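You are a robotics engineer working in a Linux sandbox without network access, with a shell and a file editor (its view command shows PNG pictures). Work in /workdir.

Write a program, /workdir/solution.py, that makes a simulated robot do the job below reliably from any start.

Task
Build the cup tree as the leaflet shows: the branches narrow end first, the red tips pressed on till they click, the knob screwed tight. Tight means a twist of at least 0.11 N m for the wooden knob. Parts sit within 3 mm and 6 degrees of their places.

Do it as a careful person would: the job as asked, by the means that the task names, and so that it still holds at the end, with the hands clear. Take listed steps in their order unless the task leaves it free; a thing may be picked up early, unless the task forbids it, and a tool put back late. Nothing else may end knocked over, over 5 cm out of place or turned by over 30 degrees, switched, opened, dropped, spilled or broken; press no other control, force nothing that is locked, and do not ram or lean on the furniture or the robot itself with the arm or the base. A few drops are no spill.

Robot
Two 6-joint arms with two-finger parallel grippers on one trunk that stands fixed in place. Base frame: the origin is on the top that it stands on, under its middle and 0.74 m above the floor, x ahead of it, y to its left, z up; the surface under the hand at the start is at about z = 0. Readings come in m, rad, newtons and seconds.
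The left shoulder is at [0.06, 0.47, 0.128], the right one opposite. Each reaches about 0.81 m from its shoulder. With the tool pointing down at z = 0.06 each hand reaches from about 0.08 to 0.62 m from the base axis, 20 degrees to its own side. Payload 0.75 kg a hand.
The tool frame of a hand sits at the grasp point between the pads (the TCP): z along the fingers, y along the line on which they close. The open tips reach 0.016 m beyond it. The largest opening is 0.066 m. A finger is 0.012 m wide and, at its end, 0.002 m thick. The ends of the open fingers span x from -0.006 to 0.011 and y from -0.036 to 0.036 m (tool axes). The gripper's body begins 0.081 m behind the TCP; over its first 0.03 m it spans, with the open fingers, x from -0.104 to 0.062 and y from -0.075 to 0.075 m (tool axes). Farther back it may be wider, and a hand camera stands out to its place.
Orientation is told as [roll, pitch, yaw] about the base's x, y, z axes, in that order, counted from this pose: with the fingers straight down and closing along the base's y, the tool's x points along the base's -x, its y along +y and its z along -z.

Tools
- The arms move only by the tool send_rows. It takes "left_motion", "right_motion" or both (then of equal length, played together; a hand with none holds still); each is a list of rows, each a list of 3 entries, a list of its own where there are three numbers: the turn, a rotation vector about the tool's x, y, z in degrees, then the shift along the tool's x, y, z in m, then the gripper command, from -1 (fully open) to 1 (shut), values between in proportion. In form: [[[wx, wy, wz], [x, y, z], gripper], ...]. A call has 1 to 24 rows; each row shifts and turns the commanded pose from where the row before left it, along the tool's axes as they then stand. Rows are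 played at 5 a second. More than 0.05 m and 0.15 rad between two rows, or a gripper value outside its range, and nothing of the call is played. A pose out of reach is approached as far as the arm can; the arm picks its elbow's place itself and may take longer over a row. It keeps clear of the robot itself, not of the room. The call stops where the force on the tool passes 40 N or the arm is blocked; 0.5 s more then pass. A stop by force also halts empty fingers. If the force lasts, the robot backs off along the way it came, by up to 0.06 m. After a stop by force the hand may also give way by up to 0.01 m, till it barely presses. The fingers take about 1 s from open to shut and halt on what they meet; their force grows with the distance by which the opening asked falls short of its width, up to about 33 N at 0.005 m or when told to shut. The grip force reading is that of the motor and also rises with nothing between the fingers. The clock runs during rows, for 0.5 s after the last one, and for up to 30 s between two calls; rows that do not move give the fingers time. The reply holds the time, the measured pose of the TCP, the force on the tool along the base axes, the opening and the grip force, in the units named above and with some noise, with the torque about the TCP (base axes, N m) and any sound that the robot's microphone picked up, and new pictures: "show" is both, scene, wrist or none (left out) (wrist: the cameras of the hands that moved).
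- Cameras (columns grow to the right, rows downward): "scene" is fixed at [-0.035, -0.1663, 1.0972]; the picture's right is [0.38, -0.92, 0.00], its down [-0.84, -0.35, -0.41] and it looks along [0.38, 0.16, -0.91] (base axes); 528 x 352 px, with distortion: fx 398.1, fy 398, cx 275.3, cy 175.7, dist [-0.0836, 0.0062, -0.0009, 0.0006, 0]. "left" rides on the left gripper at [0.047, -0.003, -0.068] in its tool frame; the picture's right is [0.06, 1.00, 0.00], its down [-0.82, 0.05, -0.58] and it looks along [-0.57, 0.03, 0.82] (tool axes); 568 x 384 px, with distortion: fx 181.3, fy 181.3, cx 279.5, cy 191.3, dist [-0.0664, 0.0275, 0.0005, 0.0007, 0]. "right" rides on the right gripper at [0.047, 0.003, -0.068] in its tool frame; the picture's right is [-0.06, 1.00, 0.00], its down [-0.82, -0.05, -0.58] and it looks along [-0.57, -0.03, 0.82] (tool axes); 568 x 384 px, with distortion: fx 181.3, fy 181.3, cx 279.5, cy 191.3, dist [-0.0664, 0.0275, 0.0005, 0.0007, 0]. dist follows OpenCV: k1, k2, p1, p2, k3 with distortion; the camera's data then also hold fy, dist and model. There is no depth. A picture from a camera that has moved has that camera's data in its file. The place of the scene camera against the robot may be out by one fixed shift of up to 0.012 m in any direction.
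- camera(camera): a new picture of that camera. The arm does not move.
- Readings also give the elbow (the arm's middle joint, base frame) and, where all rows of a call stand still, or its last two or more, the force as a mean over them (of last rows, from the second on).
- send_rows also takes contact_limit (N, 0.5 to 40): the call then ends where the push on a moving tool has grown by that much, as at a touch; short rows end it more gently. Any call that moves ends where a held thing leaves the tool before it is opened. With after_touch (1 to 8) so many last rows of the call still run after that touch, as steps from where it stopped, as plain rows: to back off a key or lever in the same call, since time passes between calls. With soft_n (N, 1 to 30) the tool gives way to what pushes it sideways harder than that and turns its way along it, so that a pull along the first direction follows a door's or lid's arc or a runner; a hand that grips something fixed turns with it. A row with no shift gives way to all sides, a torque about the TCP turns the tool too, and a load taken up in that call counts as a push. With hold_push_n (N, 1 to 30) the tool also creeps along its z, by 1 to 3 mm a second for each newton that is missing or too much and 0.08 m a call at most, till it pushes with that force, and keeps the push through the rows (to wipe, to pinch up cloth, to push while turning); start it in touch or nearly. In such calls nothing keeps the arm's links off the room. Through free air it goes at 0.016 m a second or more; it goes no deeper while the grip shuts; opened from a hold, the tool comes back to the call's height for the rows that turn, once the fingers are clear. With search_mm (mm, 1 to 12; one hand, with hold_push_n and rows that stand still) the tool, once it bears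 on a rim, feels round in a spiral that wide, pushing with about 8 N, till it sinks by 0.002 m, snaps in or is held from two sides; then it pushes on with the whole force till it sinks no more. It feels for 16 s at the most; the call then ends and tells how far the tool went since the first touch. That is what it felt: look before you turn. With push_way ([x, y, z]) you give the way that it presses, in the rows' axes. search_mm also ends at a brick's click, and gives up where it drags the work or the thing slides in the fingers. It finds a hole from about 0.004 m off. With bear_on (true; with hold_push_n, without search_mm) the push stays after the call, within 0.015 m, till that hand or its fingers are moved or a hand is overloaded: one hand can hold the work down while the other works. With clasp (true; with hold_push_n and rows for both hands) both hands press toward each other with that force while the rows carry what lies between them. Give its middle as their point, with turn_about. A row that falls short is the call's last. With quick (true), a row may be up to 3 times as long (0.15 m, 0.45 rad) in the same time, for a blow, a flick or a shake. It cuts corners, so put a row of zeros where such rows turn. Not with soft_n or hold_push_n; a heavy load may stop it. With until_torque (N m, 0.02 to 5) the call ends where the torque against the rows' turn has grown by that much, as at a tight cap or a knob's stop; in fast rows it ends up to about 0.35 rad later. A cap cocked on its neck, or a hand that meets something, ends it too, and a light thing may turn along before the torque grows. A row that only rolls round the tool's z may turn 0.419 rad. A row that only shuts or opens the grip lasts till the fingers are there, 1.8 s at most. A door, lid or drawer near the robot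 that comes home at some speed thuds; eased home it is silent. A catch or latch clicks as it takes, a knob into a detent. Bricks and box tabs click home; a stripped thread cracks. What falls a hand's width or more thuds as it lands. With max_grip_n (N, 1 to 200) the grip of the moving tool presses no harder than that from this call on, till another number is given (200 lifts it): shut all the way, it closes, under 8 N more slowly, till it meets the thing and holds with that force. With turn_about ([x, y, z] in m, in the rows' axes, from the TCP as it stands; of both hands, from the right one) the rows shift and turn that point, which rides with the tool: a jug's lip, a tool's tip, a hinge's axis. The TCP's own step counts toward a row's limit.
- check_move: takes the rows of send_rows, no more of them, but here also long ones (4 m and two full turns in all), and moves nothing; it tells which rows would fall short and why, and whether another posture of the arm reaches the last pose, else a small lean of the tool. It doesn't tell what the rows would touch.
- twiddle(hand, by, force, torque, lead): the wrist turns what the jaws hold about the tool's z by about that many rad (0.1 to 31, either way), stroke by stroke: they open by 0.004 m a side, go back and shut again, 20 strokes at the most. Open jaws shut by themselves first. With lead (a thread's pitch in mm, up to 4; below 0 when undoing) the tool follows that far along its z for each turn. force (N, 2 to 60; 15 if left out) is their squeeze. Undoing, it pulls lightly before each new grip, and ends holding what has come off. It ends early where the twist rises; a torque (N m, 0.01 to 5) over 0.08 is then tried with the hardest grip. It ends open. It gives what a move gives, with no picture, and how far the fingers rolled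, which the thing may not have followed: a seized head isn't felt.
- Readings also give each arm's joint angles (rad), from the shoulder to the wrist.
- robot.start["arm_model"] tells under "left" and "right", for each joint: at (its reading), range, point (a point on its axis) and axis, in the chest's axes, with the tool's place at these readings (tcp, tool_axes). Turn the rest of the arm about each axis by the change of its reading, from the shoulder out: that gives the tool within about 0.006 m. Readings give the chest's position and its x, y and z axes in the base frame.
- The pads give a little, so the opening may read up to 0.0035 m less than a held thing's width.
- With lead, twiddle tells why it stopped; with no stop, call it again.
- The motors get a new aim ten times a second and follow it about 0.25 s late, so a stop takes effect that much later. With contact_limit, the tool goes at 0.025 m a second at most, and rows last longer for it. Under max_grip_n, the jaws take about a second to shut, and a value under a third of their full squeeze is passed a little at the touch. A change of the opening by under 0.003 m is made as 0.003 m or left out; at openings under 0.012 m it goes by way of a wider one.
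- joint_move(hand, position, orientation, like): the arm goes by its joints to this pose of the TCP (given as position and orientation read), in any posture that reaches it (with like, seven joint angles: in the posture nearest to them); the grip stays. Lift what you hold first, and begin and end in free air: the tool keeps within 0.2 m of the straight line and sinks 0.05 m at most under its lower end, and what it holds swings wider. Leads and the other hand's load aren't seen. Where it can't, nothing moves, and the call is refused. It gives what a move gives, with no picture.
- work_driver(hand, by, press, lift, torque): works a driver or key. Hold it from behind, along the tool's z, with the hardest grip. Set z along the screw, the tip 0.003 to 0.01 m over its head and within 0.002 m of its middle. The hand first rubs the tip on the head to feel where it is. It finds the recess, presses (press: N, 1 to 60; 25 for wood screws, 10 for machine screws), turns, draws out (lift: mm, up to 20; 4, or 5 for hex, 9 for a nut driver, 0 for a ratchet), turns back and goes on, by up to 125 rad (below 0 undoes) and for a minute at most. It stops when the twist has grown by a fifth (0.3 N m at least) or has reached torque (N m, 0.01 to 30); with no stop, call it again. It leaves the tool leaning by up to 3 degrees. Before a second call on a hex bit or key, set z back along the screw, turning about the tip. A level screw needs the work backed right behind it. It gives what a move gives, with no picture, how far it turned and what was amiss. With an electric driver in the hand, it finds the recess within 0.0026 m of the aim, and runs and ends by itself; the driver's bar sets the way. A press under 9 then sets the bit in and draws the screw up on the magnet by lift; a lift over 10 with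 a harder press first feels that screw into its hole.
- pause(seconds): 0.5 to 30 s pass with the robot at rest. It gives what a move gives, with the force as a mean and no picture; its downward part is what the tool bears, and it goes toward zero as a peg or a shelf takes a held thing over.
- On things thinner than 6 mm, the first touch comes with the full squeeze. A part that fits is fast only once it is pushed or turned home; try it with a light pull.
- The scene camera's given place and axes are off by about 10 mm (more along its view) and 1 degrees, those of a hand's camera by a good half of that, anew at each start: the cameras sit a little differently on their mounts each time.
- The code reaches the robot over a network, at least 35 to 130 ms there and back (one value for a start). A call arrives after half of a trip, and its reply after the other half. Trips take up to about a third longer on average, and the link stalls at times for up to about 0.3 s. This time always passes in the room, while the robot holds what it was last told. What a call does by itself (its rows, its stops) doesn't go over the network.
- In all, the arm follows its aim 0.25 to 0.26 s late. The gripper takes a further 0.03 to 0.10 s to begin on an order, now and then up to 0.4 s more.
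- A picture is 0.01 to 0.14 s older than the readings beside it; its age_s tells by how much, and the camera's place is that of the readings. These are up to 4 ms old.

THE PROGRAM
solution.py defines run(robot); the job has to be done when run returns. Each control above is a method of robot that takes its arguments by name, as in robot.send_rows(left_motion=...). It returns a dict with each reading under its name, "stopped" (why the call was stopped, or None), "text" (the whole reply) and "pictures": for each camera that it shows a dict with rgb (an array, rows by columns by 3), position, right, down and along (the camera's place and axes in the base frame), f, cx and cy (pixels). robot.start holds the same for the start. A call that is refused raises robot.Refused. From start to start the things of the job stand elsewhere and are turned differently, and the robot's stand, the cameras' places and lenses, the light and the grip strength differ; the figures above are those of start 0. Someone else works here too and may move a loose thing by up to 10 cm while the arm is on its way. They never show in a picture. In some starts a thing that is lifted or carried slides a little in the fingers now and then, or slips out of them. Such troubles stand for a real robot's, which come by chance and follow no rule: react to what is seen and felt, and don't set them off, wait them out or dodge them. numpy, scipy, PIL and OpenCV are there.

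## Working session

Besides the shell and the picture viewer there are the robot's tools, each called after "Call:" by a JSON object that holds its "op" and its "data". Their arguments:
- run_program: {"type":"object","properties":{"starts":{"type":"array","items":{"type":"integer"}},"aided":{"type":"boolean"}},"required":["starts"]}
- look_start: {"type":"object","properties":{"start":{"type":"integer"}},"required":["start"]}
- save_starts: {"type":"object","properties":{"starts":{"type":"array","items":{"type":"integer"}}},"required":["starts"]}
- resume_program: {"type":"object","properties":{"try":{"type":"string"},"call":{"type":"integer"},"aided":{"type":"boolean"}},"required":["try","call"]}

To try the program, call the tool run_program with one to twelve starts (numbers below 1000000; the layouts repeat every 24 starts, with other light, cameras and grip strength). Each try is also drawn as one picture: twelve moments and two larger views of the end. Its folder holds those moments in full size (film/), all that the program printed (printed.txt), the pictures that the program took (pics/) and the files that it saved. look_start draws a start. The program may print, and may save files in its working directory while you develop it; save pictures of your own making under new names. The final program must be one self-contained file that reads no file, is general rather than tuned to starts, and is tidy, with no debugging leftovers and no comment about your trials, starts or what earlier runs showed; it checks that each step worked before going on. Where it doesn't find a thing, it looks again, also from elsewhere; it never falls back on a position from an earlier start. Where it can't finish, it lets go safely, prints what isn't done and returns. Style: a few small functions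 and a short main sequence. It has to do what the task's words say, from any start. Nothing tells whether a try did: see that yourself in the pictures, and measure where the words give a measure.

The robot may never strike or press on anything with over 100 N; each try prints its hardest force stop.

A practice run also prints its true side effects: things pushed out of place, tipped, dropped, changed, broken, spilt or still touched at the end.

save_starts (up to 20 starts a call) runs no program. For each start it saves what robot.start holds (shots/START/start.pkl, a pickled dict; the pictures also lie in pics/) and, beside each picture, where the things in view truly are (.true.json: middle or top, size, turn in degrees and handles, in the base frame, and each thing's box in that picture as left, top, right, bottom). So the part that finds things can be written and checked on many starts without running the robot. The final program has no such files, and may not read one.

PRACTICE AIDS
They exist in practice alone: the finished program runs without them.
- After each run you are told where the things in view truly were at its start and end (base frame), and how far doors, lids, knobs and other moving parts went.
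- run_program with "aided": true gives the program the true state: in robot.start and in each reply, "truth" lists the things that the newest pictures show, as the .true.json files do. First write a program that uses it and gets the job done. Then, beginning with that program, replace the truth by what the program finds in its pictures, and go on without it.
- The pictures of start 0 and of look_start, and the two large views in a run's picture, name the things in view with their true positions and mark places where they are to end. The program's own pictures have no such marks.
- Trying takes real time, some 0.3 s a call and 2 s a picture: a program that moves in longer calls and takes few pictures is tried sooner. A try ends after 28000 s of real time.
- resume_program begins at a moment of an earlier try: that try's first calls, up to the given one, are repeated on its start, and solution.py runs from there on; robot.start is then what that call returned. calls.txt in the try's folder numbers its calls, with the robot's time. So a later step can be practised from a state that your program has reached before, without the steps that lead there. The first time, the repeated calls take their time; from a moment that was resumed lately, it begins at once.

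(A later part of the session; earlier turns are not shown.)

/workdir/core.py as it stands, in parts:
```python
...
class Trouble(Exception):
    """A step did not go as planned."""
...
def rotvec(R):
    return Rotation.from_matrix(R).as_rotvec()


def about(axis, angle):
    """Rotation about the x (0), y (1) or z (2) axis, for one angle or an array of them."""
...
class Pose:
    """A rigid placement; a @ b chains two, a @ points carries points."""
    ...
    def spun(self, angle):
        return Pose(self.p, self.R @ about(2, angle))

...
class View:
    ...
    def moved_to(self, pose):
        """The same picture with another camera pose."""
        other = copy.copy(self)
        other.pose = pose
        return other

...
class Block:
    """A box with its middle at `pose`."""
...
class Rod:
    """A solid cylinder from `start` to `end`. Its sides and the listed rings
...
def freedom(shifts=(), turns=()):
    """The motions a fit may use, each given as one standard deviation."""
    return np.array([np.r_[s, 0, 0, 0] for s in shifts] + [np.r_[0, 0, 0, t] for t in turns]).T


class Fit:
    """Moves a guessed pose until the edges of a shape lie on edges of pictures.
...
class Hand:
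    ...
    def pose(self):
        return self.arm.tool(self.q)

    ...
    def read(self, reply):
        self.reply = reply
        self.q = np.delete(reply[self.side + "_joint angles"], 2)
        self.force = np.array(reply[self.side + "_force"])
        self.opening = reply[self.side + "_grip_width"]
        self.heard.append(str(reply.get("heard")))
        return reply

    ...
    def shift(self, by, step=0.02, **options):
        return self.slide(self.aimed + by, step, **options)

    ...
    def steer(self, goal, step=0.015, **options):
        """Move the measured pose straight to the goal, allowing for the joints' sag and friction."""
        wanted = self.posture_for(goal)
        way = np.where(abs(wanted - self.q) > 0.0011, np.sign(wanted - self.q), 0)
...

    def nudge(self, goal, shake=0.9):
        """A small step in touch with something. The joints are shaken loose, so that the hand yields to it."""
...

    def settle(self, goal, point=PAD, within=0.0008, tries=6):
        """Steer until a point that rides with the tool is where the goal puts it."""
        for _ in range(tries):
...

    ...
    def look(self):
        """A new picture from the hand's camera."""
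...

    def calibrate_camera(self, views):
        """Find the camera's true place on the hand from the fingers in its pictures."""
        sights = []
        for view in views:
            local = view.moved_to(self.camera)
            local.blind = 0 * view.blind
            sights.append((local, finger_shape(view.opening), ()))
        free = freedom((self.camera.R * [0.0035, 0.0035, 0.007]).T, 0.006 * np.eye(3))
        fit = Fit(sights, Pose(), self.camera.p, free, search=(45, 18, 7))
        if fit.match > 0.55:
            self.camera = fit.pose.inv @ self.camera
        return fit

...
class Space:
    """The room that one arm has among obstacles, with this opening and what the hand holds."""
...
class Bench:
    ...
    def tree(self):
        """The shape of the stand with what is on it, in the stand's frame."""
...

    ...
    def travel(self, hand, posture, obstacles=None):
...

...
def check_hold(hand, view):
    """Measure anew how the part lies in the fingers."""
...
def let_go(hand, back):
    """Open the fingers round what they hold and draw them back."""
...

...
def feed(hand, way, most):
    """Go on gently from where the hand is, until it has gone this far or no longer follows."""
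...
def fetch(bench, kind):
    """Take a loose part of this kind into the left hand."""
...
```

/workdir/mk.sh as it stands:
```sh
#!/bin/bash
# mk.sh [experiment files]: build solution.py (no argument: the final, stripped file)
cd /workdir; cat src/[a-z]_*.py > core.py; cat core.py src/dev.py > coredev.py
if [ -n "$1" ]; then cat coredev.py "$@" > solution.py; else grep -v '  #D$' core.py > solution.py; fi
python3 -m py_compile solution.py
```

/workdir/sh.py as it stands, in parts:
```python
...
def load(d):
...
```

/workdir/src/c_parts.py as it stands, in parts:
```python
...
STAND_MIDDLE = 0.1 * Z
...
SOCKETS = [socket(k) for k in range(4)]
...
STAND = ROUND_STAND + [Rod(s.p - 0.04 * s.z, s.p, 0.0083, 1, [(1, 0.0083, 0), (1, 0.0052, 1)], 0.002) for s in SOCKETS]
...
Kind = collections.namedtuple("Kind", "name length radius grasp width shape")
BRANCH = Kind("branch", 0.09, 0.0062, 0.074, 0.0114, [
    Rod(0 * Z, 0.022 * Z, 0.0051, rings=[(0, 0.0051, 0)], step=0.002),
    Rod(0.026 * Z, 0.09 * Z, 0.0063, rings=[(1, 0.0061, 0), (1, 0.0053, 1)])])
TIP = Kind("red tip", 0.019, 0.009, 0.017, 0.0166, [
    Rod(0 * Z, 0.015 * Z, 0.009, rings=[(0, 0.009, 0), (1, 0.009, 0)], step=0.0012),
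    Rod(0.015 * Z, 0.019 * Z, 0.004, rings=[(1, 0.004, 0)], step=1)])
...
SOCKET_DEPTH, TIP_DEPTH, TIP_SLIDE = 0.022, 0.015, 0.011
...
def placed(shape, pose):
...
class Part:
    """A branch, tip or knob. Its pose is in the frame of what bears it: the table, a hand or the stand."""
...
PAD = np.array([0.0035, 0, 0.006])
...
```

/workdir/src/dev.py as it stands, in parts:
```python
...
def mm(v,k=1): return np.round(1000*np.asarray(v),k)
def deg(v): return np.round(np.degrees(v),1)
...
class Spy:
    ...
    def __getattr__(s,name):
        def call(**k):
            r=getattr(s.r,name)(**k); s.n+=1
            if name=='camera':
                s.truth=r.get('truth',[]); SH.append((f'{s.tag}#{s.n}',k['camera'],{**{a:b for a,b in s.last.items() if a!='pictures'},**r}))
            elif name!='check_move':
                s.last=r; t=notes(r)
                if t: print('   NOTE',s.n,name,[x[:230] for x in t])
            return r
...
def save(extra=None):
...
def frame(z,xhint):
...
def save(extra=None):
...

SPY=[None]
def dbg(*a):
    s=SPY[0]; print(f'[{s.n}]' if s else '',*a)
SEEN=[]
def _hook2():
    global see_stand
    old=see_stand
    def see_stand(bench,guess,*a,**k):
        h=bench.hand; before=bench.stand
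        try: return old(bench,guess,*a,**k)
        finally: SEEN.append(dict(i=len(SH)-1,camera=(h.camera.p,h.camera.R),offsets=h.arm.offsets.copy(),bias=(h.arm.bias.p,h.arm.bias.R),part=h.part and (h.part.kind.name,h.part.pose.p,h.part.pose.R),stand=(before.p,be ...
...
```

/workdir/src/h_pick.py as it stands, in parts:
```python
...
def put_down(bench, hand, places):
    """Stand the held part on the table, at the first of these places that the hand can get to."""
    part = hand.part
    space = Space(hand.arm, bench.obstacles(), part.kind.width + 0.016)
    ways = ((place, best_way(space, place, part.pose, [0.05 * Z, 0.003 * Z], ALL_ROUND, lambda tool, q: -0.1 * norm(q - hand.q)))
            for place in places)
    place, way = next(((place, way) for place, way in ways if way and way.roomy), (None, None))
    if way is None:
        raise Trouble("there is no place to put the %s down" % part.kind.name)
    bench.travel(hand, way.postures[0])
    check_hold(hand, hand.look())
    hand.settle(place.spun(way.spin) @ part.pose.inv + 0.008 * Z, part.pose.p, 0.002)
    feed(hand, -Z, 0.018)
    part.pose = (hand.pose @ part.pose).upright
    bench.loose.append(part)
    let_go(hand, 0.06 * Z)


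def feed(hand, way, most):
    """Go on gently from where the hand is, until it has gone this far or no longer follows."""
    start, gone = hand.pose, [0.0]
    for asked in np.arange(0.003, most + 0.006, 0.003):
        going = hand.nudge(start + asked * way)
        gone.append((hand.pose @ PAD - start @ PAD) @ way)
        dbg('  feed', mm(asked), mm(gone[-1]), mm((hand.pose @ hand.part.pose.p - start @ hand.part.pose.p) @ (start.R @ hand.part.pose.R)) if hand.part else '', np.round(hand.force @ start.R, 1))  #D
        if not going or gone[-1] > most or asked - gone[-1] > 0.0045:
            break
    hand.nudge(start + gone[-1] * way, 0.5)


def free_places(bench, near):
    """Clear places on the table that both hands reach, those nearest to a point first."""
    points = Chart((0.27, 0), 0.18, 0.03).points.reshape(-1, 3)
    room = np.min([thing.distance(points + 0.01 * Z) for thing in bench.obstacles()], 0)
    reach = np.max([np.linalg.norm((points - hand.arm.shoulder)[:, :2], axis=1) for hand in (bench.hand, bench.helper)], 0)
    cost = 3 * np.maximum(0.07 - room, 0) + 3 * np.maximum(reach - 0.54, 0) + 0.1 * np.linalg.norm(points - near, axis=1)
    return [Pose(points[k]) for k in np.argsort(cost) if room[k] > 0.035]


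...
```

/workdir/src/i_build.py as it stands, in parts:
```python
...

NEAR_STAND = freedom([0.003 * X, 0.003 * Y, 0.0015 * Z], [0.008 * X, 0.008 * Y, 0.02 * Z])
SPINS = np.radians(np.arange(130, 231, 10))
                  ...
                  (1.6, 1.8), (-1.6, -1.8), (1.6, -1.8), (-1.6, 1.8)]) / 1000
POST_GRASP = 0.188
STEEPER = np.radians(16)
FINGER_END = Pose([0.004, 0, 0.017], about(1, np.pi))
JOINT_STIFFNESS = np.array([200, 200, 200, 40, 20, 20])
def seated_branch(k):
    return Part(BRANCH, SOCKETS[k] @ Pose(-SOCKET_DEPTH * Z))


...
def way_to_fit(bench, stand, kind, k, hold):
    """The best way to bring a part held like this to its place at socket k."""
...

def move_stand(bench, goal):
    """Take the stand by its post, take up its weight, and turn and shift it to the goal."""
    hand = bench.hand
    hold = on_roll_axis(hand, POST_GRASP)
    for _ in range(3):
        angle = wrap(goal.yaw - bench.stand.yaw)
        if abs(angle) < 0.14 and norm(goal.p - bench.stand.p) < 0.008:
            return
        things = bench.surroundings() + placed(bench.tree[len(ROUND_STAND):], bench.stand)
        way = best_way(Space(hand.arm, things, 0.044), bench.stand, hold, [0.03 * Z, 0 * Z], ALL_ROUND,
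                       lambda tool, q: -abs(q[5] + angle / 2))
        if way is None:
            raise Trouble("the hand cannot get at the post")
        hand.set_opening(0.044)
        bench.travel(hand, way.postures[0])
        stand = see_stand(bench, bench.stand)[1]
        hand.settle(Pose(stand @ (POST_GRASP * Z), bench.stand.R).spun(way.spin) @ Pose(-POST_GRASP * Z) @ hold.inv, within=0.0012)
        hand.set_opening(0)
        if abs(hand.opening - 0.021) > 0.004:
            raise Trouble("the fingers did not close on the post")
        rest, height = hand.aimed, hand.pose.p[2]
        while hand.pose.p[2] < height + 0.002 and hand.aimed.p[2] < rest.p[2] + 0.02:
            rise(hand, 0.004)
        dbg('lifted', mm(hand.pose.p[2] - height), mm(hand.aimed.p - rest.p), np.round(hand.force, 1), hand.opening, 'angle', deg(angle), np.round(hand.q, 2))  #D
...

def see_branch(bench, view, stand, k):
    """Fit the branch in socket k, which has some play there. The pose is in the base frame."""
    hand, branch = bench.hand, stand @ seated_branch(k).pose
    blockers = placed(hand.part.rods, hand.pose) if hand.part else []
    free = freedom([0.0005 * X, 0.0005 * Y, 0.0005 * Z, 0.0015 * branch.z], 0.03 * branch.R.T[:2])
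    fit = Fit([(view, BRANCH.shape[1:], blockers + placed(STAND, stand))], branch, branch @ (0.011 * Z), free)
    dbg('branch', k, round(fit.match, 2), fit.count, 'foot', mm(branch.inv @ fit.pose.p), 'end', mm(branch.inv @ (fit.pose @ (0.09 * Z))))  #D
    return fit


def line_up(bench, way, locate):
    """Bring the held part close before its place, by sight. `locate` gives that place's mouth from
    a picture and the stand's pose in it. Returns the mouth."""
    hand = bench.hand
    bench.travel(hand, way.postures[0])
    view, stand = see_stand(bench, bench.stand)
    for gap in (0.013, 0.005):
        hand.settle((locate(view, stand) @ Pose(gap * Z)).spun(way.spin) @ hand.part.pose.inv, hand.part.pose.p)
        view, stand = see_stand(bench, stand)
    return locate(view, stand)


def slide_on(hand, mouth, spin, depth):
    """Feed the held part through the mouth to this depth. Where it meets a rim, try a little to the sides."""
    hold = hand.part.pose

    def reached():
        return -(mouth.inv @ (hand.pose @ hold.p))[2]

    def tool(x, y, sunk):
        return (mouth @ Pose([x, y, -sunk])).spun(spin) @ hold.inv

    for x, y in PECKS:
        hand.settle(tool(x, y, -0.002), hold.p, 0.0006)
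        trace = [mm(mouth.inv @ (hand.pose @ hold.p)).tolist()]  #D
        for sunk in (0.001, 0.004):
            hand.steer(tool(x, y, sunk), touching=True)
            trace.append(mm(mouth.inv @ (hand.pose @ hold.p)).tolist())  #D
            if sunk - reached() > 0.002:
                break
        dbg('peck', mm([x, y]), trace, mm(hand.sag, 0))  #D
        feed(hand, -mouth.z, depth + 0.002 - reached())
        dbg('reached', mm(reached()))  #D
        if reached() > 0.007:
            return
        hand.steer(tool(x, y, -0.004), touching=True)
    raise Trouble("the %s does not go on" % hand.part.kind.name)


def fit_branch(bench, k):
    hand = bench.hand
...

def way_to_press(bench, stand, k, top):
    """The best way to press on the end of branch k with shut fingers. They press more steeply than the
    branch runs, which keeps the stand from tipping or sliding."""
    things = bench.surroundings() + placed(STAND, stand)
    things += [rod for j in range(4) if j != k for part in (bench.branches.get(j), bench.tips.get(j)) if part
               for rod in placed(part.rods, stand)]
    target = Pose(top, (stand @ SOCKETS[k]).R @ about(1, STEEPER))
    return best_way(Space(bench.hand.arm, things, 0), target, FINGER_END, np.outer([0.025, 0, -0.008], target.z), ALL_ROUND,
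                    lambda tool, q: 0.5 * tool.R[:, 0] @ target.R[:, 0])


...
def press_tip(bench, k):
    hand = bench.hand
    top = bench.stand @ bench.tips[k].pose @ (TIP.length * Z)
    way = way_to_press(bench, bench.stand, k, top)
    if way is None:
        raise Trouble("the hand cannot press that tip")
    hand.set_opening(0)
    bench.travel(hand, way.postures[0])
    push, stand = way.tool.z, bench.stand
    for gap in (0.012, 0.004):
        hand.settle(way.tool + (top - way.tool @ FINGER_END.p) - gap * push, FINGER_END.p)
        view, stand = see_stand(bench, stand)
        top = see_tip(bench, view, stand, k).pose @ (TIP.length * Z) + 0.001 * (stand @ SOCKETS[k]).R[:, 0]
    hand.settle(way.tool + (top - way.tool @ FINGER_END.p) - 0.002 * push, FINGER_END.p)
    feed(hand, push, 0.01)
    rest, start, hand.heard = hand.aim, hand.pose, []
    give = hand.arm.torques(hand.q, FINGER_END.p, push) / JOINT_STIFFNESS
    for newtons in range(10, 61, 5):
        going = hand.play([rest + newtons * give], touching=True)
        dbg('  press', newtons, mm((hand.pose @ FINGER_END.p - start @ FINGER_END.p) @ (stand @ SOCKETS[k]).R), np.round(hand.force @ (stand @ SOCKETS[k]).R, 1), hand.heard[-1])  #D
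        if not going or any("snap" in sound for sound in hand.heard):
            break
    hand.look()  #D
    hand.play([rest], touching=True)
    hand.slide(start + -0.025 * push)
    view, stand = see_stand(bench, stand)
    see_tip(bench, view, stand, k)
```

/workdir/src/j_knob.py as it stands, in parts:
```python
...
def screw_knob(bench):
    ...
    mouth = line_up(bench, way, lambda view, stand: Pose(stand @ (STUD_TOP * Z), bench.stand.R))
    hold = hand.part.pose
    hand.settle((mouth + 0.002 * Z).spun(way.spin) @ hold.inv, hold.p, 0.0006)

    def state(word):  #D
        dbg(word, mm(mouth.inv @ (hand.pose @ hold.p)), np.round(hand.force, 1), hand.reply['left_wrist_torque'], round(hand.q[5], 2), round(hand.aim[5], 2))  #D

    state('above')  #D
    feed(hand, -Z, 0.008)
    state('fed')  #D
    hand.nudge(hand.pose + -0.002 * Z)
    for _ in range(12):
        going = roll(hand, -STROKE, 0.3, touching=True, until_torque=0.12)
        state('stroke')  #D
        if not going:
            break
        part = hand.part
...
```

```bash
cd /workdir && python3 - <<'EOF'
p='src/i_build.py'; s=open(p).read()
def rep(a,b):
    global s
    assert a in s,a
    s=s.replace(a,b)
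rep("0.0015 * Z], [0.008 * X, 0.008 * Y, 0.02 * Z])","0.0004 * Z], [0.006 * X, 0.006 * Y, 0.02 * Z])")
i=s.index("PECKS = "); j=s.index("POST_GRASP")
s=s[:i]+"SPOTS = np.array([(x, y, 0) for x in np.arange(-4, 4.1, 0.25) for y in np.arange(-4, 4.1, 0.25)]) / 1000\n"+s[j:]
rep("""    return Part(BRANCH, SOCKETS[k] @ Pose(-SOCKET_DEPTH * Z))
""",'''    """A branch in socket k, drooping by its play there."""
    return Part(BRANCH, SOCKETS[k] @ Pose(-SOCKET_DEPTH / 2 * Z, about(1, -DROOP)) @ Pose(-SOCKET_DEPTH / 2 * Z))
''')
rep("POST_GRASP = 0.188\n","POST_GRASP = 0.188\nDROOP = 0.045\n")
i=s.index("def see_stand"); j=s.index("def move_stand")
s=s[:i]+'''def see_stand(bench):
    """Look at the stand from where the hand is. Returns the picture and the stand's pose as it shows there."""
    hand, guess = bench.hand, bench.stand
    view = hand.look()
    blockers = placed(bench.tree[len(STAND):], guess)
    if hand.part:
        check_hold(hand, view)
        blockers += placed(hand.part.rods, hand.pose)
    fit = Fit([(view, STAND, blockers)], guess, guess @ STAND_MIDDLE, NEAR_STAND)
    dbg('stand', round(fit.match, 2), fit.count, mm(fit.pose @ STAND_MIDDLE - guess @ STAND_MIDDLE), deg(rotvec(fit.pose.R @ guess.R.T)))  #D
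    if fit.match < 0.45:
        raise Trouble("the stand is not where it was")
    bench.stand = Pose(fit.pose @ STAND_MIDDLE, fit.pose.R).upright
    return view, fit.pose


'''+s[j:]
s=s.replace("see_stand(bench, bench.stand)","see_stand(bench)").replace("see_stand(bench, stand)","see_stand(bench)")
i=s.index("def line_up"); j=s.index("def way_to_press")
s=s[:i]+'''def line_up(bench, way, locate):
    """Bring the held part close before its place, by sight. `locate` gives that place's mouth from
    a picture and the stand's pose in it. Returns the mouth."""
    hand = bench.hand
    mouth = locate(*see_stand(bench))
    for gap in (0.013, 0.005):
        if -(mouth.inv @ (hand.pose @ hand.part.pose.p))[2] < -gap - 0.002:
            hand.settle((mouth @ Pose(gap * Z)).spun(way.spin) @ hand.part.pose.inv, hand.part.pose.p, 0.001)
            mouth = locate(*see_stand(bench))
    return mouth


def peck(hand, mouth, spin, depth):
    """Steer the held part into the mouth and feed it on to this depth, or until it meets something.
    Returns where its end has got to, in the mouth's frame."""
    hold = hand.part.pose

    def end():
        return mouth.inv @ (hand.pose @ hold.p)

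    def tool(sunk):
        return (mouth @ Pose(-sunk * Z)).spun(spin) @ hold.inv

    hand.settle(tool(-0.002), hold.p, 0.0006)
    trace = [mm(end()).tolist()]  #D
    for sunk in (0.001, 0.004):
        hand.steer(tool(sunk), touching=True)
        trace.append(mm(end()).tolist())  #D
        if sunk + end()[2] > 0.002:
            break
    feed(hand, -mouth.z, depth + 0.002 + end()[2])
    dbg('peck', trace, '->', mm(end()))  #D
    return end()


def nearness(a, b, width):
    return np.exp(-0.5 * ((a - b) ** 2).sum(-1) / width ** 2)


def slide_on(bench, way, locate, depth):
    """Bring the held part to its place and slide it in or on. After each meeting with a rim, it is tried
    at the spot that is then the likeliest."""
    hand, chance = bench.hand, nearness(SPOTS, 0, 0.0015)
    bench.travel(hand, way.postures[0])
    for attempt in range(12):
        if attempt % 3 == 0:
            mouth = line_up(bench, way, locate)
        spot = SPOTS[np.argmax(nearness(SPOTS[:, None], SPOTS, 0.0012) @ chance)]
        dbg('spot', mm(spot))  #D
        end = spot + peck(hand, mouth @ Pose(spot), way.spin, depth)
        if -end[2] > 0.007:
            return -end[2]
        chance *= 1 - 0.85 * nearness(SPOTS, end * [1, 1, 0], 0.0012)
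        hand.steer((mouth @ Pose(spot + 0.005 * Z)).spun(way.spin) @ hand.part.pose.inv, touching=True)
    hand.shift(0.025 * mouth.z)
    raise Trouble("the %s does not go on" % hand.part.kind.name)


def fit_branch(bench, k):
    hand = bench.hand
    fetch(bench, BRANCH)
    way = way_to_fit(bench, bench.stand, BRANCH, k, hand.part.pose)
    if way is None:
        raise Trouble("the branch cannot be brought to its socket")
    slide_on(bench, way, lambda view, stand: stand @ SOCKETS[k], SOCKET_DEPTH)
    let_go(hand, -0.035 * hand.pose.z)
    view, stand = see_stand(bench)
    fit = see_branch(bench, view, stand, k)
    if fit.match < 0.45:
        raise Trouble("the branch is not in its socket")
    bench.branches[k] = seated_branch(k)


def fit_tip(bench, k):
    hand = bench.hand
    fetch(bench, TIP)
    way = way_to_fit(bench, bench.stand, TIP, k, hand.part.pose)
    if way is None:
        raise Trouble("the tip cannot be brought to its branch")
    slide_on(bench, way, lambda view, stand: see_branch(bench, view, stand, k).pose @ Pose(BRANCH.length * Z), TIP_SLIDE)
    bench.tips[k] = Part(TIP, bench.stand.inv @ hand.pose @ hand.part.pose)
    let_go(hand, -0.03 * hand.pose.z)
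    press_tip(bench, k)


'''+s[j:]
open(p,'w').write(s)
p='src/dev.py'; s=open(p).read()
rep("    s=SPY[0]; print(f'[{s.n}]' if s else '',*a)","    s=SPY[0]\n    if s: print(f'[{s.n}]',*a,file=LOG,flush=True)\n    else: print(*a)")
rep("SPY=[None]","SPY=[None]\nLOG=open('dbg.txt','a')")
rep("if t: print('   NOTE',s.n,name,[x[:230] for x in t])","if t: dbg('   NOTE',name,[x[:230] for x in t])")
rep("def see_stand(bench,guess,*a,**k):","def see_stand(bench,*a,**k):"); rep("old(bench,guess,*a,**k)","old(bench,*a,**k)")
open(p,'w').write(s)
EOF
cat > ex/main.py <<'EOF'
_run=run
def run(robot):
    import traceback
    robot=Spy(robot)
    try: _run(robot)
    except Exception: t=traceback.format_exc(); dbg(t); print(t.strip().split('\n')[-1])
    finally: save()
EOF
./mk.sh ex/main.py
```

```text
(no output)
```

Call:
{"op": "run_program", "data": {"starts": [0,4]}}

```text
start 0: the program ran to its end; ended at 291 s after 253 calls; force stops 0; side effects: none; picture: runs/026_start0/film.png
truly, at the start (base frame, m): cup tree stand middle [0.225, 0.172, 0.106], turned 104.0 degrees; steel branch middle [0.273, 0.353, 0.051], turned -75.0 degrees; steel branch middle [0.317, 0.364, 0.051], turned -75.0 degrees; steel branch middle [0.362, 0.376, 0.051], turned -75.0 degrees; steel branch middle [0.406, 0.387, 0.051], turned -75.0 degrees; red tip cap middle [0.368, 0.09, 0.01], turned -108.0 degrees; red tip cap middle [0.308, 0.031, 0.01], turned 145.0 degrees; red tip cap middle [0.056, 0.196, 0.01], turned -175.0 degrees; red tip cap middle [0.048, 0.132, 0.01], turned -134.0 degrees; wooden knob middle [0.386, 0.262, 0.018], turned 137.0 degrees; wooden branch holder middle [0.34, 0.37, 0.012], turned 15.0 degrees; white rack base middle [0.275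, -0.5, 0.02], turned -90.0 degrees; leaflet middle [0.584, 0.253, 0.133], turned -90.0 degrees; leaflet middle [0.579, -0.5, 0.133], turned -90.0 degrees; long bright tube middle [0.272, -0.23, 0.022], turned -90.0 degrees; teal locking strip middle [0.382, -0.265, 0.007], turned 0.0 degrees
truly, at the end (base frame, m): cup tree stand middle [0.222, 0.17, 0.106], turned -29.0 degrees; steel branch middle [0.247, 0.214, 0.171], turned 1.0 degrees; steel branch middle [0.179, 0.194, 0.116], turned 92.0 degrees; steel branch middle [0.199, 0.126, 0.171], turned 172.0 degrees; steel branch middle [0.266, 0.147, 0.116], turned -98.0 degrees; red tip cap middle [0.368, 0.09, 0.01], turned -108.0 degrees; red tip cap middle [0.308, 0.031, 0.01], turned 145.0 degrees; red tip cap middle [0.056, 0.196, 0.01], turned -175.0 degrees; red tip cap middle [0.133, -0.142, 0.009], turned 92.0 degrees; wooden knob middle [0.386, 0.262, 0.018], turned 137.0 degrees; wooden branch holder middle [0.334, 0.372, 0.012], turned 14.0 degrees; white rack base middle [0.275, -0.5, 0.02], turned -90.0 degrees; leaflet middle [0.579, -0.5, 0.133], turned -90.0 degrees; long bright tube middle [0.272, -0.23, 0.022], turned -90.0 degrees; teal locking strip middle [0.382, -0.265, 0.007], turned 0.0 degrees; black side rail middle [0.33, -0.24, 0.017], turned 0.0 degrees
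TypeError: unsupported operand type(s) for -: 'Pose' and 'float'

start 4: the program ran to its end; ended at 232 s after 206 calls; force stops 0; side effects: none; picture: runs/026_start4/film.png
truly, at the start (base frame, m): cup tree stand middle [0.287, 0.107, 0.106], turned 111.0 degrees; steel branch middle [0.207, 0.268, 0.051], turned -90.0 degrees; steel branch middle [0.253, 0.267, 0.051], turned -90.0 degrees; steel branch middle [0.299, 0.267, 0.051], turned -90.0 degrees; steel branch middle [0.345, 0.267, 0.051], turned -90.0 degrees; red tip cap middle [0.099, 0.096, 0.01], turned 88.0 degrees; red tip cap middle [0.422, 0.153, 0.01], turned -92.0 degrees; red tip cap middle [0.198, -0.028, 0.01], turned 170.0 degrees; red tip cap middle [0.331, -0.065, 0.01], turned 110.0 degrees; wooden knob middle [0.421, 0.07, 0.018], turned -167.0 degrees; wooden branch holder middle [0.276, 0.267, 0.012], turned 0.0 degrees; white rack base middle [0.275, -0.55, 0.02], turned -90.0 degrees; leaflet middle [0.566, 0.122, 0.133], turned -87.0 degrees; long bright tube middle [0.272, -0.28, 0.022], turned -90.0 degrees; black side rail middle [0.33, -0.29, 0.017], turned 0.0 degrees; long bright tube middle [0.241, -0.28, 0.022], turned -90.0 degrees
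truly, at the end (base frame, m): cup tree stand middle [0.286, 0.113, 0.106], turned -21.0 degrees; steel branch middle [0.304, 0.16, 0.171], turned 18.0 degrees; steel branch middle [0.238, 0.132, 0.118], turned 120.0 degrees; steel branch middle [0.332, 0.095, 0.116], turned -82.0 degrees; steel branch middle [0.268, 0.067, 0.171], turned 173.0 degrees; red tip cap middle [0.099, 0.096, 0.01], turned 88.0 degrees; red tip cap middle [0.422, 0.153, 0.01], turned -92.0 degrees; red tip cap middle [0.198, -0.028, 0.01], turned 170.0 degrees; red tip cap middle [0.331, -0.065, 0.01], turned 110.0 degrees; wooden knob middle [0.421, 0.07, 0.018], turned -167.0 degrees; wooden branch holder middle [0.271, 0.27, 0.012], turned 0.0 degrees; white rack base middle [0.275, -0.55, 0.02], turned -90.0 degrees; long bright tube middle [0.272, -0.28, 0.022], turned -90.0 degrees; black side rail middle [0.33, -0.29, 0.017], turned 0.0 degrees; long bright tube middle [0.241, -0.28, 0.022], turned -90.0 degrees; teal locking strip middle [0.382, -0.315, 0.007], turned 0.0 degrees
<run_path>.Trouble: no clear way for the arm
```

```bash
cd /workdir && grep -v -e '  feed' -e '\] hold' -e 'see branch' runs/026_start0/dbg.txt | cut -c1-200; echo; grep -v -e '  feed' -e '\] hold' -e 'see branch' -e '\] stand' runs/026_start4/dbg.txt | cut -c1-200
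```

```text
[23] calibrated 10 [  0.  -1.  -4. -34.  17.  14.] [226.1 174.7   0. ] -75.1
[23] branches [0.65, 0.6, 0.61, 0.62]
[23] found [('bra', 0.272, 0.357), ('bra', 0.317, 0.368), ('bra', 0.361, 0.381), ('bra', 0.406, 0.393), ('red', 0.058, 0.197), ('red', 0.049, 0.134), ('red', 0.31, 0.035), ('red', 0.37, 0.095), ('kno'
[23] handy {1: 2.44, 2: 2.44, 3: 2.44}
[30] grip 0.0112 spin 330.0 2.39
[35] stand 0.72 406 [-0.5  0.3  0.6] [-0.1  0.  -0.5]
[38] stand 0.71 388 [ 0.1 -0.1  0.7] [-0.  -0.4  0.4]
[40] stand 0.71 380 [ 0.4 -0.   0.7] [-0.  -0.4 -0.3]
[40] spot [0. 0. 0.]
[57] peck [[-0.4, -0.3, 2.2], [-1.0, -0.3, -2.1], [-0.6, -0.8, -4.8]] -> [ -1.5  -2.4 -20.8]
[60] stand 0.68 457 [-0.5  1.2  0.8] [-0.2  0.   1. ]
[60] branch 1 0.78 75 foot [ 0.4  0.2 -0.2] end [-2.6 -1.2 89.7]
[60] handy {2: 2.43, 3: 2.44}
[67] grip 0.011 spin 320.0 2.39
[72] stand 0.65 392 [ 0.4  0.3 -0.1] [ 0.1 -0.4  0.7]
[77] stand 0.66 383 [ 0.2 -0.6 -0. ] [-0.1 -0.3 -0.1]
[80] stand 0.65 376 [ 0.2  0.2 -0.3] [-0.  -0.3  0.3]
[80] spot [0. 0. 0.]
[87] peck [[0.2, 0.5, 2.0], [0.0, -0.6, 1.0]] -> [ 0.5 -0.1  0.5]
[88] spot [-0.8  0.   0. ]
[105] peck [[1.2, -0.6, 2.3], [-0.9, 0.3, -0.6], [-0.2, 0.2, -3.0]] -> [ -1.3   0.4 -21.1]
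[108] stand 0.6 453 [ 0.2  0.1 -0.1] [-0.1 -0.4  0.4]
[108] branch 3 0.76 75 foot [ 0.4 -0.2 -0.2] end [-3.   1.5 89.7]
[108] handy {2: 2.43}
[120] grip 0.0112 spin 330.0 2.38
[125] stand 0.74 300 [-0.2 -0.4  0.3] [-0.4 -0.2 -1.1]
[132] stand 0.72 290 [ 0.  -0.1  0.5] [-0.4 -0.3 -0. ]
[139] stand 0.71 284 [-0.4  0.4  0.3] [-0.4 -0.2  0.4]
[139] spot [0. 0. 0.]
[151] peck [[-0.5, 0.2, 1.9], [0.1, -0.0, -1.4], [-0.9, -0.3, -3.8]] -> [ -0.3   2.  -22.2]
[154] stand 0.67 329 [ 0.8 -0.8  0.7] [-0.4 -0.3  0.1]
[154] branch 2 0.78 75 foot [ 0.4 -0.  -0.7] end [-3.2  0.5 89.2]
[154] yaws [2.4 0.  2.4 2.4 2.4 2.4 2.4 0.  0.  2.4 2.4 2.1 0.  0.  1.8 2.2 2.4 2.4 2.4 2.4 2.4 2.4 2.4 2.4]
[157] stand 0.67 345 [ 0.6  0.3 -0. ] [ 0.1 -0.1 -0.6]
[163] lifted 2.1 [ 0. -0.  8.] [ -2.4   2.  -16.3] 0.0214 angle -135.0 [ 1.06 -0.06  1.75  0.04  1.45  1.13]
[168] expect [226.7 175.2   0. ] 150.8
[169] locate 0.67 [222.8 175.4   0. ] 150.6
[169] handy {0: 2.44}
[179] grip 0.011 spin 320.0 2.37
[185] stand 0.67 303 [-0.2 -0.5 -0. ] [-0.3 -0.4 -0.1]
[190] stand 0.67 292 [0.3 0.4 0.1] [-0.2 -0.5  0.1]
[194] stand 0.68 288 [0.2 0.2 0.1] [-0.3 -0.4 -0.8]
[194] spot [0. 0. 0.]
[207] peck [[-0.6, 0.0, 2.0], [-1.3, -0.7, -1.0], [-0.5, -0.7, -3.8]] -> [ -1.6  -3.7 -21.7]
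[210] stand 0.63 337 [-1.  -0.8  0.8] [-0.2 -0.4  2.1]
[210] branch 0 0.72 75 foot [ 0.4 -0.3 -0.5] end [-2.1  0.8 89.5]
[210] handy {0: 2.36, 1: 1.91, 2: 1.76, 3: 2.36}
[214] see red tip 0.69 78 [ 1.  -1.9  0.7]
[217] see red tip 0.69 78 [-0.2  0.2  1.6]
[221] grip 0.017 spin 310.0 1.83
[226] stand 0.7 272 [ 0.9 -1.3  0.2] [-0.4 -0.4 -1.1]
[226] branch 0 0.76 75 foot [ 0.3 -0.7 -1.1] end [-1.7 -1.3 88.9]
[229] stand 0.69 270 [-0.1  1.  -0.1] [-0.3 -0.4 -0.2]
[229] branch 0 0.82 57 foot [ 0.2 -0.2  0.1] end [-0.9 -1.9 90.1]
[236] stand 0.69 270 [-0.2 -0.3  0.1] [-0.4 -0.4  0.4]
[236] branch 0 0.77 35 foot [ 0.4 -0.3 -0.3] end [-5.4 -2.5 89.5]
[236] spot [0. 0. 0.]
[249] peck [[0.0, -0.7, 2.7], [-0.3, -1.9, 1.7]] -> [ -1.6  -0.3 -15.3]
[250]    NOTE send_rows ['heard: thud']
[253] Traceback (most recent call last):
  File "solution.py", line 1584, in run
    try: _run(robot)
         ~~~~^^^^^^^
  File "solution.py", line 1512, in run
    fit_tip(bench, next_socket(bench, TIP, set(range(4)) - set(bench.tips)))
    ~~~~~~~^^^^^^^^^^^^^^^^^^^^^^^^^^^^^^^^^^^^^^^^^^^^^^^^^^^^^^^^^^^^^^^^^
  File "solution.py", line 1411, in fit_tip
    press_tip(bench, k)
    ~~~~~~~~~^^^^^^^^^^
  File "solution.py", line 1444, in press_tip
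    hand.settle(way.tool + (top - way.tool @ FINGER_END.p) - gap * push, FINGER_END.p)
                ~~~~~~~~~~~~~~~~~~~~~~~~~~~~~~~~~~~~~~~~~~~^~~~~~~~~~~~
TypeError: unsupported operand type(s) for -: 'Pose' and 'float'


[23] calibrated 10 [ 0.  0.  0. 39. 10.  0.] [280.1 102.7   0. ] 109.9
[23] branches [0.64, 0.62, 0.64, 0.63]
[23] found [('bra', 0.202, 0.265), ('bra', 0.247, 0.264), ('bra', 0.293, 0.263), ('bra', 0.34, 0.262), ('red', 0.091, 0.092), ('red', 0.415, 0.146), ('red', 0.187, -0.031), ('red', 0.322, -0.07), ('kn
[23] handy {0: 2.44, 3: 2.42}
[33] grip 0.0111 spin 320.0 2.39
[48] spot [0. 0. 0.]
[65] peck [[1.0, 0.8, 2.2], [-1.7, -0.4, -0.6], [-1.1, 0.0, -3.5]] -> [ -3.2  -0.3 -21.5]
[68] branch 0 0.81 75 foot [ 0.2 -0.5 -0.4] end [-3.  -0.2 89.5]
[68] handy {3: 2.43}
[78] grip 0.0111 spin 320.0 2.38
[91] spot [0. 0. 0.]
[105] peck [[0.3, -0.3, 2.3], [-0.8, -0.8, -1.0], [-0.5, -0.2, -1.6]] -> [ -0.9  -3.  -20.7]
[108] branch 3 0.8 75 foot [ 0.4 -0.1 -0.3] end [-2.8  0.4 89.6]
[108] yaws [4.8 4.6 4.9 4.9 4.9 2.4 2.4 4.8 4.9 4.1 2.4 0.  0.  2.4 2.2 0.  0.  2.4 2.4 2.4 2.4 2.4 2.4 4.4]
[116] lifted 2.1 [-0.  0. 12.] [ -3.9   6.1 -16.8] 0.0214 angle -135.0 [ 1.03  0.23  1.38 -0.04  1.54  1.24]
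[121] expect [280.7 105.2   0. ] -22.4
[122] locate 0.68 [278.5 108.8   0. ] -22.4
[122] handy {1: 2.44, 2: 2.44}
[135] grip 0.0112 spin 300.0 2.37
[145] spot [0. 0. 0.]
[159] peck [[0.2, 0.4, 2.0], [0.6, 0.5, -0.4], [-0.5, 0.9, -3.2]] -> [ -1.6   1.5 -20.7]
[162] branch 1 0.82 75 foot [ 0.4  0.1 -0.1] end [-1.8  0.3 89.9]
[162] handy {2: 2.44}
[178] grip 0.0112 spin 310.0 2.39
[188] spot [0. 0. 0.]
[202] peck [[-1.7, -0.3, 1.1], [0.7, -1.0, 0.1], [0.7, -1.1, -2.1]] -> [  1.6  -1.1 -10.8]
[205] branch 2 0.74 75 foot [ 0.4 -1.3  1.8] end [-4.1 -2.7 91.7]
[205] handy {1: 2.36, 2: 2.36}
[206] Traceback (most recent call last):
  File "solution.py", line 1584, in run
    try: _run(robot)
         ~~~~^^^^^^^
  File "solution.py", line 1512, in run
    fit_tip(bench, next_socket(bench, TIP, set(range(4)) - set(bench.tips)))
    ~~~~~~~^^^^^^^^^^^^^^^^^^^^^^^^^^^^^^^^^^^^^^^^^^^^^^^^^^^^^^^^^^^^^^^^^
  File "solution.py", line 1404, in fit_tip
    fetch(bench, TIP)
    ~~~~~^^^^^^^^^^^^
  File "solution.py", line 1204, in fetch
    pick(bench, hand, part, hold)
    ~~~~^^^^^^^^^^^^^^^^^^^^^^^^^
  File "solution.py", line 1097, in pick
    bench.travel(hand, way.postures[0])
    ~~~~~~~~~~~~^^^^^^^^^^^^^^^^^^^^^^^
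  File "solution.py", line 970, in travel
    if not hand.follow(space.route(hand.aim, posture)):
                       ~~~~~~~~~~~^^^^^^^^^^^^^^^^^^^
  File "solution.py", line 894, in route
    raise Trouble("no clear way for the arm")
<run_path>.Trouble: no clear way for the arm
```

```bash
cd /workdir && python3 - <<'EOF'
import pickle
S=pickle.load(open('runs/026_start0/shots.pkl','rb')); print([(i,s[0]) for i,s in enumerate(S)][-9:])
EOF
n=$(python3 -c "
import pickle;print(len(pickle.load(open('runs/026_start0/shots.pkl','rb'))))"); python3 sh.py 026_start0 3 3 220,50,140,200 $((n-3)) $((n-2)) $((n-1))
```

```text
[(38, '#190'), (39, '#194'), (40, '#210'), (41, '#214'), (42, '#217'), (43, '#224'), (44, '#226'), (45, '#229'), (46, '#236')]
```

View /workdir/v/a.png

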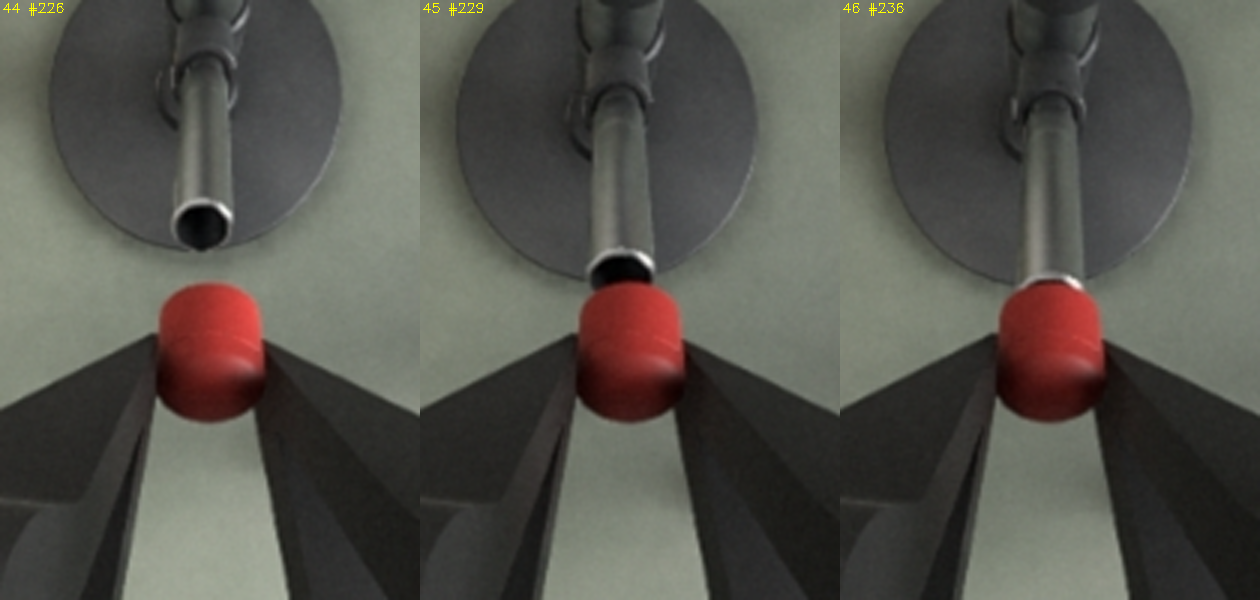

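```bash
cd /workdir && sed -n '/^\[221\]/,/^\[250\]/p' runs/026_start0/dbg.txt | grep -e feed -e hold; sed -n '/^\[188\]/,/^\[205\]/p' runs/026_start4/dbg.txt | grep -e feed; ls ex
```

```text
[224] hold 0.59 0.64 0.64 1 [10.2 -0.  19.9] [ 0.7 -0.1 -0.1] 20.8
[226] hold 0.66 0.67 0.66 2 [10.3  0.1 19.5] [ 0.1  0.  -0.2] 20.6
[229] hold 0.69 0.69 0.66 3 [10.5  0.1 19.4] [ 0.4 -0.  -0.5] 20.9
[236] hold 0.67 0.68 0.67 4 [10.5  0.1 19.2] [ 0.1 -0.  -0.2] 20.5
[244]   feed 3.0 -0.0 [1.4 0.2 0. ] [ -5.   -1.3 -20.5]
[245]   feed 6.0 2.2 [ 2.5  0.6 -2.3] [ -4.7  -0.2 -18.8]
[246]   feed 9.0 9.3 [ 0.3 -2.  -9.3] [ -1.2  -0.2 -10.5]
[247]   feed 12.0 12.7 [ -0.8  -1.7 -12.7] [-0.6  1.9 -9. ]
[248]   feed 15.0 16.7 [ -1.4  -2.2 -16.7] [-3.5  0.3 -7.9]
[197]   feed 3.0 1.5 [ 0.  -0.4 -1.5] [-2.5 -1.6  1.3]
[198]   feed 6.0 2.4 [-0.2  0.4 -2.4] [-2.1 -1.7 -1.3]
[199]   feed 9.0 5.5 [-0.7  0.8 -5.5] [-1.9 -1.3 -3.7]
[200]   feed 12.0 8.3 [-0.5  0.6 -8.3] [-1.9 -0.8 -3.2]
[201]   feed 15.0 8.9 [-0.2  1.6 -8.9] [-5.  -4.  -6.4]
common.py
common2.py
depth.py
dith.py
e1.py
e10.py
e11.py
e2.py
e3.py
e4.py
e5.py
e6.py
e7.py
e8.py
e9.py
main.py
```

```bash
cd /workdir && cat >> src/dev.py <<'EOF'
def dump_things(things): return [('B',t.pose.p,t.pose.R,t.size) if isinstance(t,Block) else ('R',t.start,t.end,t.radius) for t in things]
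def load_things(L): return [Block(Pose(t[1],t[2]),t[3]) if t[0]=='B' else Rod(*t[1:]) for t in L]
def _hook3():
    old=Space.route
    def route(s,a,b):
        try: return old(s,a,b)
        except Trouble:
            pickle.dump((s.arm.mirror,s.arm.offsets,s.arm.bias.p,s.arm.bias.R,s.spheres,dump_things(s.obstacles),a,b),open('route.pkl','wb')); raise
    Space.route=route
_hook3()
EOF
python3 - <<'EOF'
p='/workdir/src/i_build.py'; s=open(p).read()
def rep(a,b):
    global s
    assert a in s,a
    s=s.replace(a,b)
rep("DROOP = 0.045","DROOP = 0.07")
i=s.index("def see_branch"); j=s.index("def line_up")
s=s[:i]+'''def see_branch(bench, view, stand, k, sights):
    """Fit the branch in socket k, which has some play there, to this picture and the earlier sights of it.
    The pose is in the stand's frame."""
    hand, branch = bench.hand, seated_branch(k).pose
    blockers = placed(hand.part.rods, stand.inv @ hand.pose) if hand.part else []
    sights.append((view.moved_to(stand.inv @ view.pose), BRANCH.shape[1:], blockers + STAND))
    free = freedom([*0.0004 * np.eye(3), 0.002 * branch.z], [0.04 * branch.R[:, 0], 0.015 * branch.R[:, 1]])
    fit = Fit(sights, branch, branch @ (SOCKET_DEPTH / 2 * Z), free)
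    dbg('branch', k, round(fit.match, 2), fit.count, 'foot', mm(branch.inv @ fit.pose.p), 'end', mm(branch.inv @ (fit.pose @ (0.09 * Z))))  #D
    if fit.match < 0.45:
        raise Trouble("the branch is not in its socket")
    return fit.pose


'''+s[j:]
rep('''    view, stand = see_stand(bench)
    fit = see_branch(bench, view, stand, k)
    if fit.match < 0.45:
        raise Trouble("the branch is not in its socket")
    bench.branches[k] = seated_branch(k)
''','''    bench.branches[k] = Part(BRANCH, see_branch(bench, *see_stand(bench), k, []))
''')
rep('''    slide_on(bench, way, lambda view, stand: see_branch(bench, view, stand, k).pose @ Pose(BRANCH.length * Z), TIP_SLIDE)
''','''    sights = []
    slide_on(bench, way, lambda view, stand: stand @ see_branch(bench, view, stand, k, sights) @ Pose(BRANCH.length * Z), TIP_SLIDE)
    see_stand(bench)  #D
''')
rep("    feed(hand, -mouth.z, depth + 0.002 + end()[2])\n","""    feed(hand, -mouth.z, ENGAGED + end()[2], 0.0035)
    if -end()[2] > ENGAGED - 0.001:
        feed(hand, -mouth.z, depth - 0.001 + end()[2], 0.006)
""")
rep("        if -end[2] > 0.007:","        if -end[2] > ENGAGED - 0.001:")
rep("DROOP = 0.07\n","DROOP = 0.07\nENGAGED = 0.007\n")
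s=s.replace("hand.settle(way.tool + (top - way.tool @ FINGER_END.p) - gap * push, FINGER_END.p)","hand.settle(way.tool + (top - way.tool @ FINGER_END.p - gap * push), FINGER_END.p)")
s=s.replace("hand.settle(way.tool + (top - way.tool @ FINGER_END.p) - 0.002 * push, FINGER_END.p)","hand.settle(way.tool + (top - way.tool @ FINGER_END.p - 0.002 * push), FINGER_END.p)")
rep("    feed(hand, push, 0.01)","    feed(hand, push, 0.012, 0.003)")
open(p,'w').write(s)
p='/workdir/src/h_pick.py'; s=open(p).read()
i=s.index("def feed"); j=s.index("def free_places")
s=s[:i]+'''def feed(hand, way, most, patience):
    """Go on gently from where the hand is, until it has gone this far or trails its aim by more than `patience`."""
    start, asked, gone = hand.pose, 0.0, 0.0
    while gone < most and asked - gone < patience:
        asked += 0.002 if asked - gone > 0.0015 else 0.003
        going = hand.nudge(start + asked * way)
        gone = (hand.pose @ PAD - start @ PAD) @ way
        dbg('  feed', mm(asked), mm(gone), mm((hand.pose @ hand.part.pose.p - start @ hand.part.pose.p) @ (start.R @ hand.part.pose.R)) if hand.part else '', np.round(hand.force @ start.R, 1))  #D
        if not going:
            break
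    if gone < most:
        hand.nudge(start + gone * way, 0.5)


'''+s[j:]
rep("feed(hand, -Z, 0.018)","feed(hand, -Z, 0.018, 0.0035)")
open(p,'w').write(s)
p='/workdir/src/j_knob.py'; s=open(p).read()
rep("feed(hand, -Z, 0.008)","feed(hand, -Z, 0.008, 0.004)")
rep("    mouth = line_up(","    bench.travel(hand, way.postures[0])\n    mouth = line_up(")
open(p,'w').write(s)
p='/workdir/src/c_parts.py'; s=open(p).read()
rep('Kind("red tip", 0.019, 0.009, 0.017,','Kind("red tip", 0.019, 0.009, 0.0155,')
open(p,'w').write(s)
EOF
./mk.sh ex/main.py
```

```text
(no output)
```

Call:
{"op": "run_program", "data": {"starts": [0,4]}}

```text
start 0: the program ran to its end; ended at 247 s after 207 calls; force stops 0; side effects: none; picture: runs/027_start0/film.png
truly, at the start (base frame, m): cup tree stand middle [0.225, 0.172, 0.106], turned 104.0 degrees; steel branch middle [0.273, 0.353, 0.051], turned -75.0 degrees; steel branch middle [0.317, 0.364, 0.051], turned -75.0 degrees; steel branch middle [0.362, 0.376, 0.051], turned -75.0 degrees; steel branch middle [0.406, 0.387, 0.051], turned -75.0 degrees; red tip cap middle [0.368, 0.09, 0.01], turned -108.0 degrees; red tip cap middle [0.308, 0.031, 0.01], turned 145.0 degrees; red tip cap middle [0.056, 0.196, 0.01], turned -175.0 degrees; red tip cap middle [0.048, 0.132, 0.01], turned -134.0 degrees; wooden knob middle [0.386, 0.262, 0.018], turned 137.0 degrees; wooden branch holder middle [0.34, 0.37, 0.012], turned 15.0 degrees; white rack base middle [0.275, -0.5, 0.02], turned -90.0 degrees; leaflet middle [0.584, 0.253, 0.133], turned -90.0 degrees; leaflet middle [0.579, -0.5, 0.133], turned -90.0 degrees; long bright tube middle [0.272, -0.23, 0.022], turned -90.0 degrees; teal locking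 strip middle [0.382, -0.265, 0.007], turned 0.0 degrees
truly, at the end (base frame, m): cup tree stand middle [0.222, 0.171, 0.106], turned -29.0 degrees; steel branch middle [0.246, 0.215, 0.171], turned 1.0 degrees; steel branch middle [0.178, 0.195, 0.116], turned 102.0 degrees; steel branch middle [0.266, 0.148, 0.116], turned -98.0 degrees; steel branch middle [0.198, 0.127, 0.171], turned 172.0 degrees; red tip cap middle [0.368, 0.09, 0.01], turned -108.0 degrees; red tip cap middle [0.308, 0.031, 0.01], turned 145.0 degrees; red tip cap middle [0.056, 0.196, 0.01], turned -175.0 degrees; red tip cap middle [0.029, 0.191, 0.01], turned -135.0 degrees; wooden knob middle [0.386, 0.262, 0.018], turned 137.0 degrees; white rack base middle [0.275, -0.5, 0.02], turned -90.0 degrees; leaflet middle [0.579, -0.5, 0.133], turned -90.0 degrees; long bright tube middle [0.148, -0.23, 0.022], turned -90.0 degrees; wooden branch holder middle [0.331, 0.37, 0.012], turned 15.0 degrees; long bright tube middle [0.179, -0.23, 0.022], turned -90.0 degrees; long bright tube middle [0.272, -0.23, 0.022], turned -90.0 degrees
<run_path>.Trouble: the red tip is not where it was

start 4: the program ran to its end; ended at 335 s after 315 calls; force stops 0; side effects: none; picture: runs/027_start4/film.png
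truly, at the start (base frame, m): cup tree stand middle [0.287, 0.107, 0.106], turned 111.0 degrees; steel branch middle [0.207, 0.268, 0.051], turned -90.0 degrees; steel branch middle [0.253, 0.267, 0.051], turned -90.0 degrees; steel branch middle [0.299, 0.267, 0.051], turned -90.0 degrees; steel branch middle [0.345, 0.267, 0.051], turned -90.0 degrees; red tip cap middle [0.099, 0.096, 0.01], turned 88.0 degrees; red tip cap middle [0.422, 0.153, 0.01], turned -92.0 degrees; red tip cap middle [0.198, -0.028, 0.01], turned 170.0 degrees; red tip cap middle [0.331, -0.065, 0.01], turned 110.0 degrees; wooden knob middle [0.421, 0.07, 0.018], turned -167.0 degrees; wooden branch holder middle [0.276, 0.267, 0.012], turned 0.0 degrees; white rack base middle [0.275, -0.55, 0.02], turned -90.0 degrees; leaflet middle [0.566, 0.122, 0.133], turned -87.0 degrees; long bright tube middle [0.272, -0.28, 0.022], turned -90.0 degrees; black side rail middle [0.33, -0.29, 0.017], turned 0.0 degrees; long bright tube middle [0.241, -0.28, 0.022], turned -90.0 degrees
truly, at the end (base frame, m): cup tree stand middle [0.287, 0.111, 0.106], turned -23.0 degrees; steel branch middle [0.306, 0.157, 0.171], turned 15.0 degrees; steel branch middle [0.239, 0.132, 0.118], turned 118.0 degrees; steel branch middle [0.333, 0.091, 0.116], turned -84.0 degrees; steel branch middle [0.268, 0.065, 0.171], turned 177.0 degrees; red tip cap middle [0.099, 0.096, 0.01], turned 88.0 degrees; red tip cap middle [0.422, 0.153, 0.01], turned -92.0 degrees; red tip cap middle [0.198, -0.028, 0.01], turned 170.0 degrees; red tip cap middle [0.331, -0.065, 0.01], turned 110.0 degrees; wooden knob middle [0.421, 0.07, 0.018], turned -167.0 degrees; wooden branch holder middle [0.269, 0.272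, 0.012], turned 0.0 degrees; white rack base middle [0.275, -0.55, 0.02], turned -90.0 degrees; long bright tube middle [0.272, -0.28, 0.022], turned -90.0 degrees; black side rail middle [0.33, -0.29, 0.017], turned 0.0 degrees; long bright tube middle [0.241, -0.28, 0.022], turned -90.0 degrees; teal locking strip middle [0.382, -0.315, 0.007], turned 0.0 degrees
<run_path>.Trouble: no clear way for the arm
```

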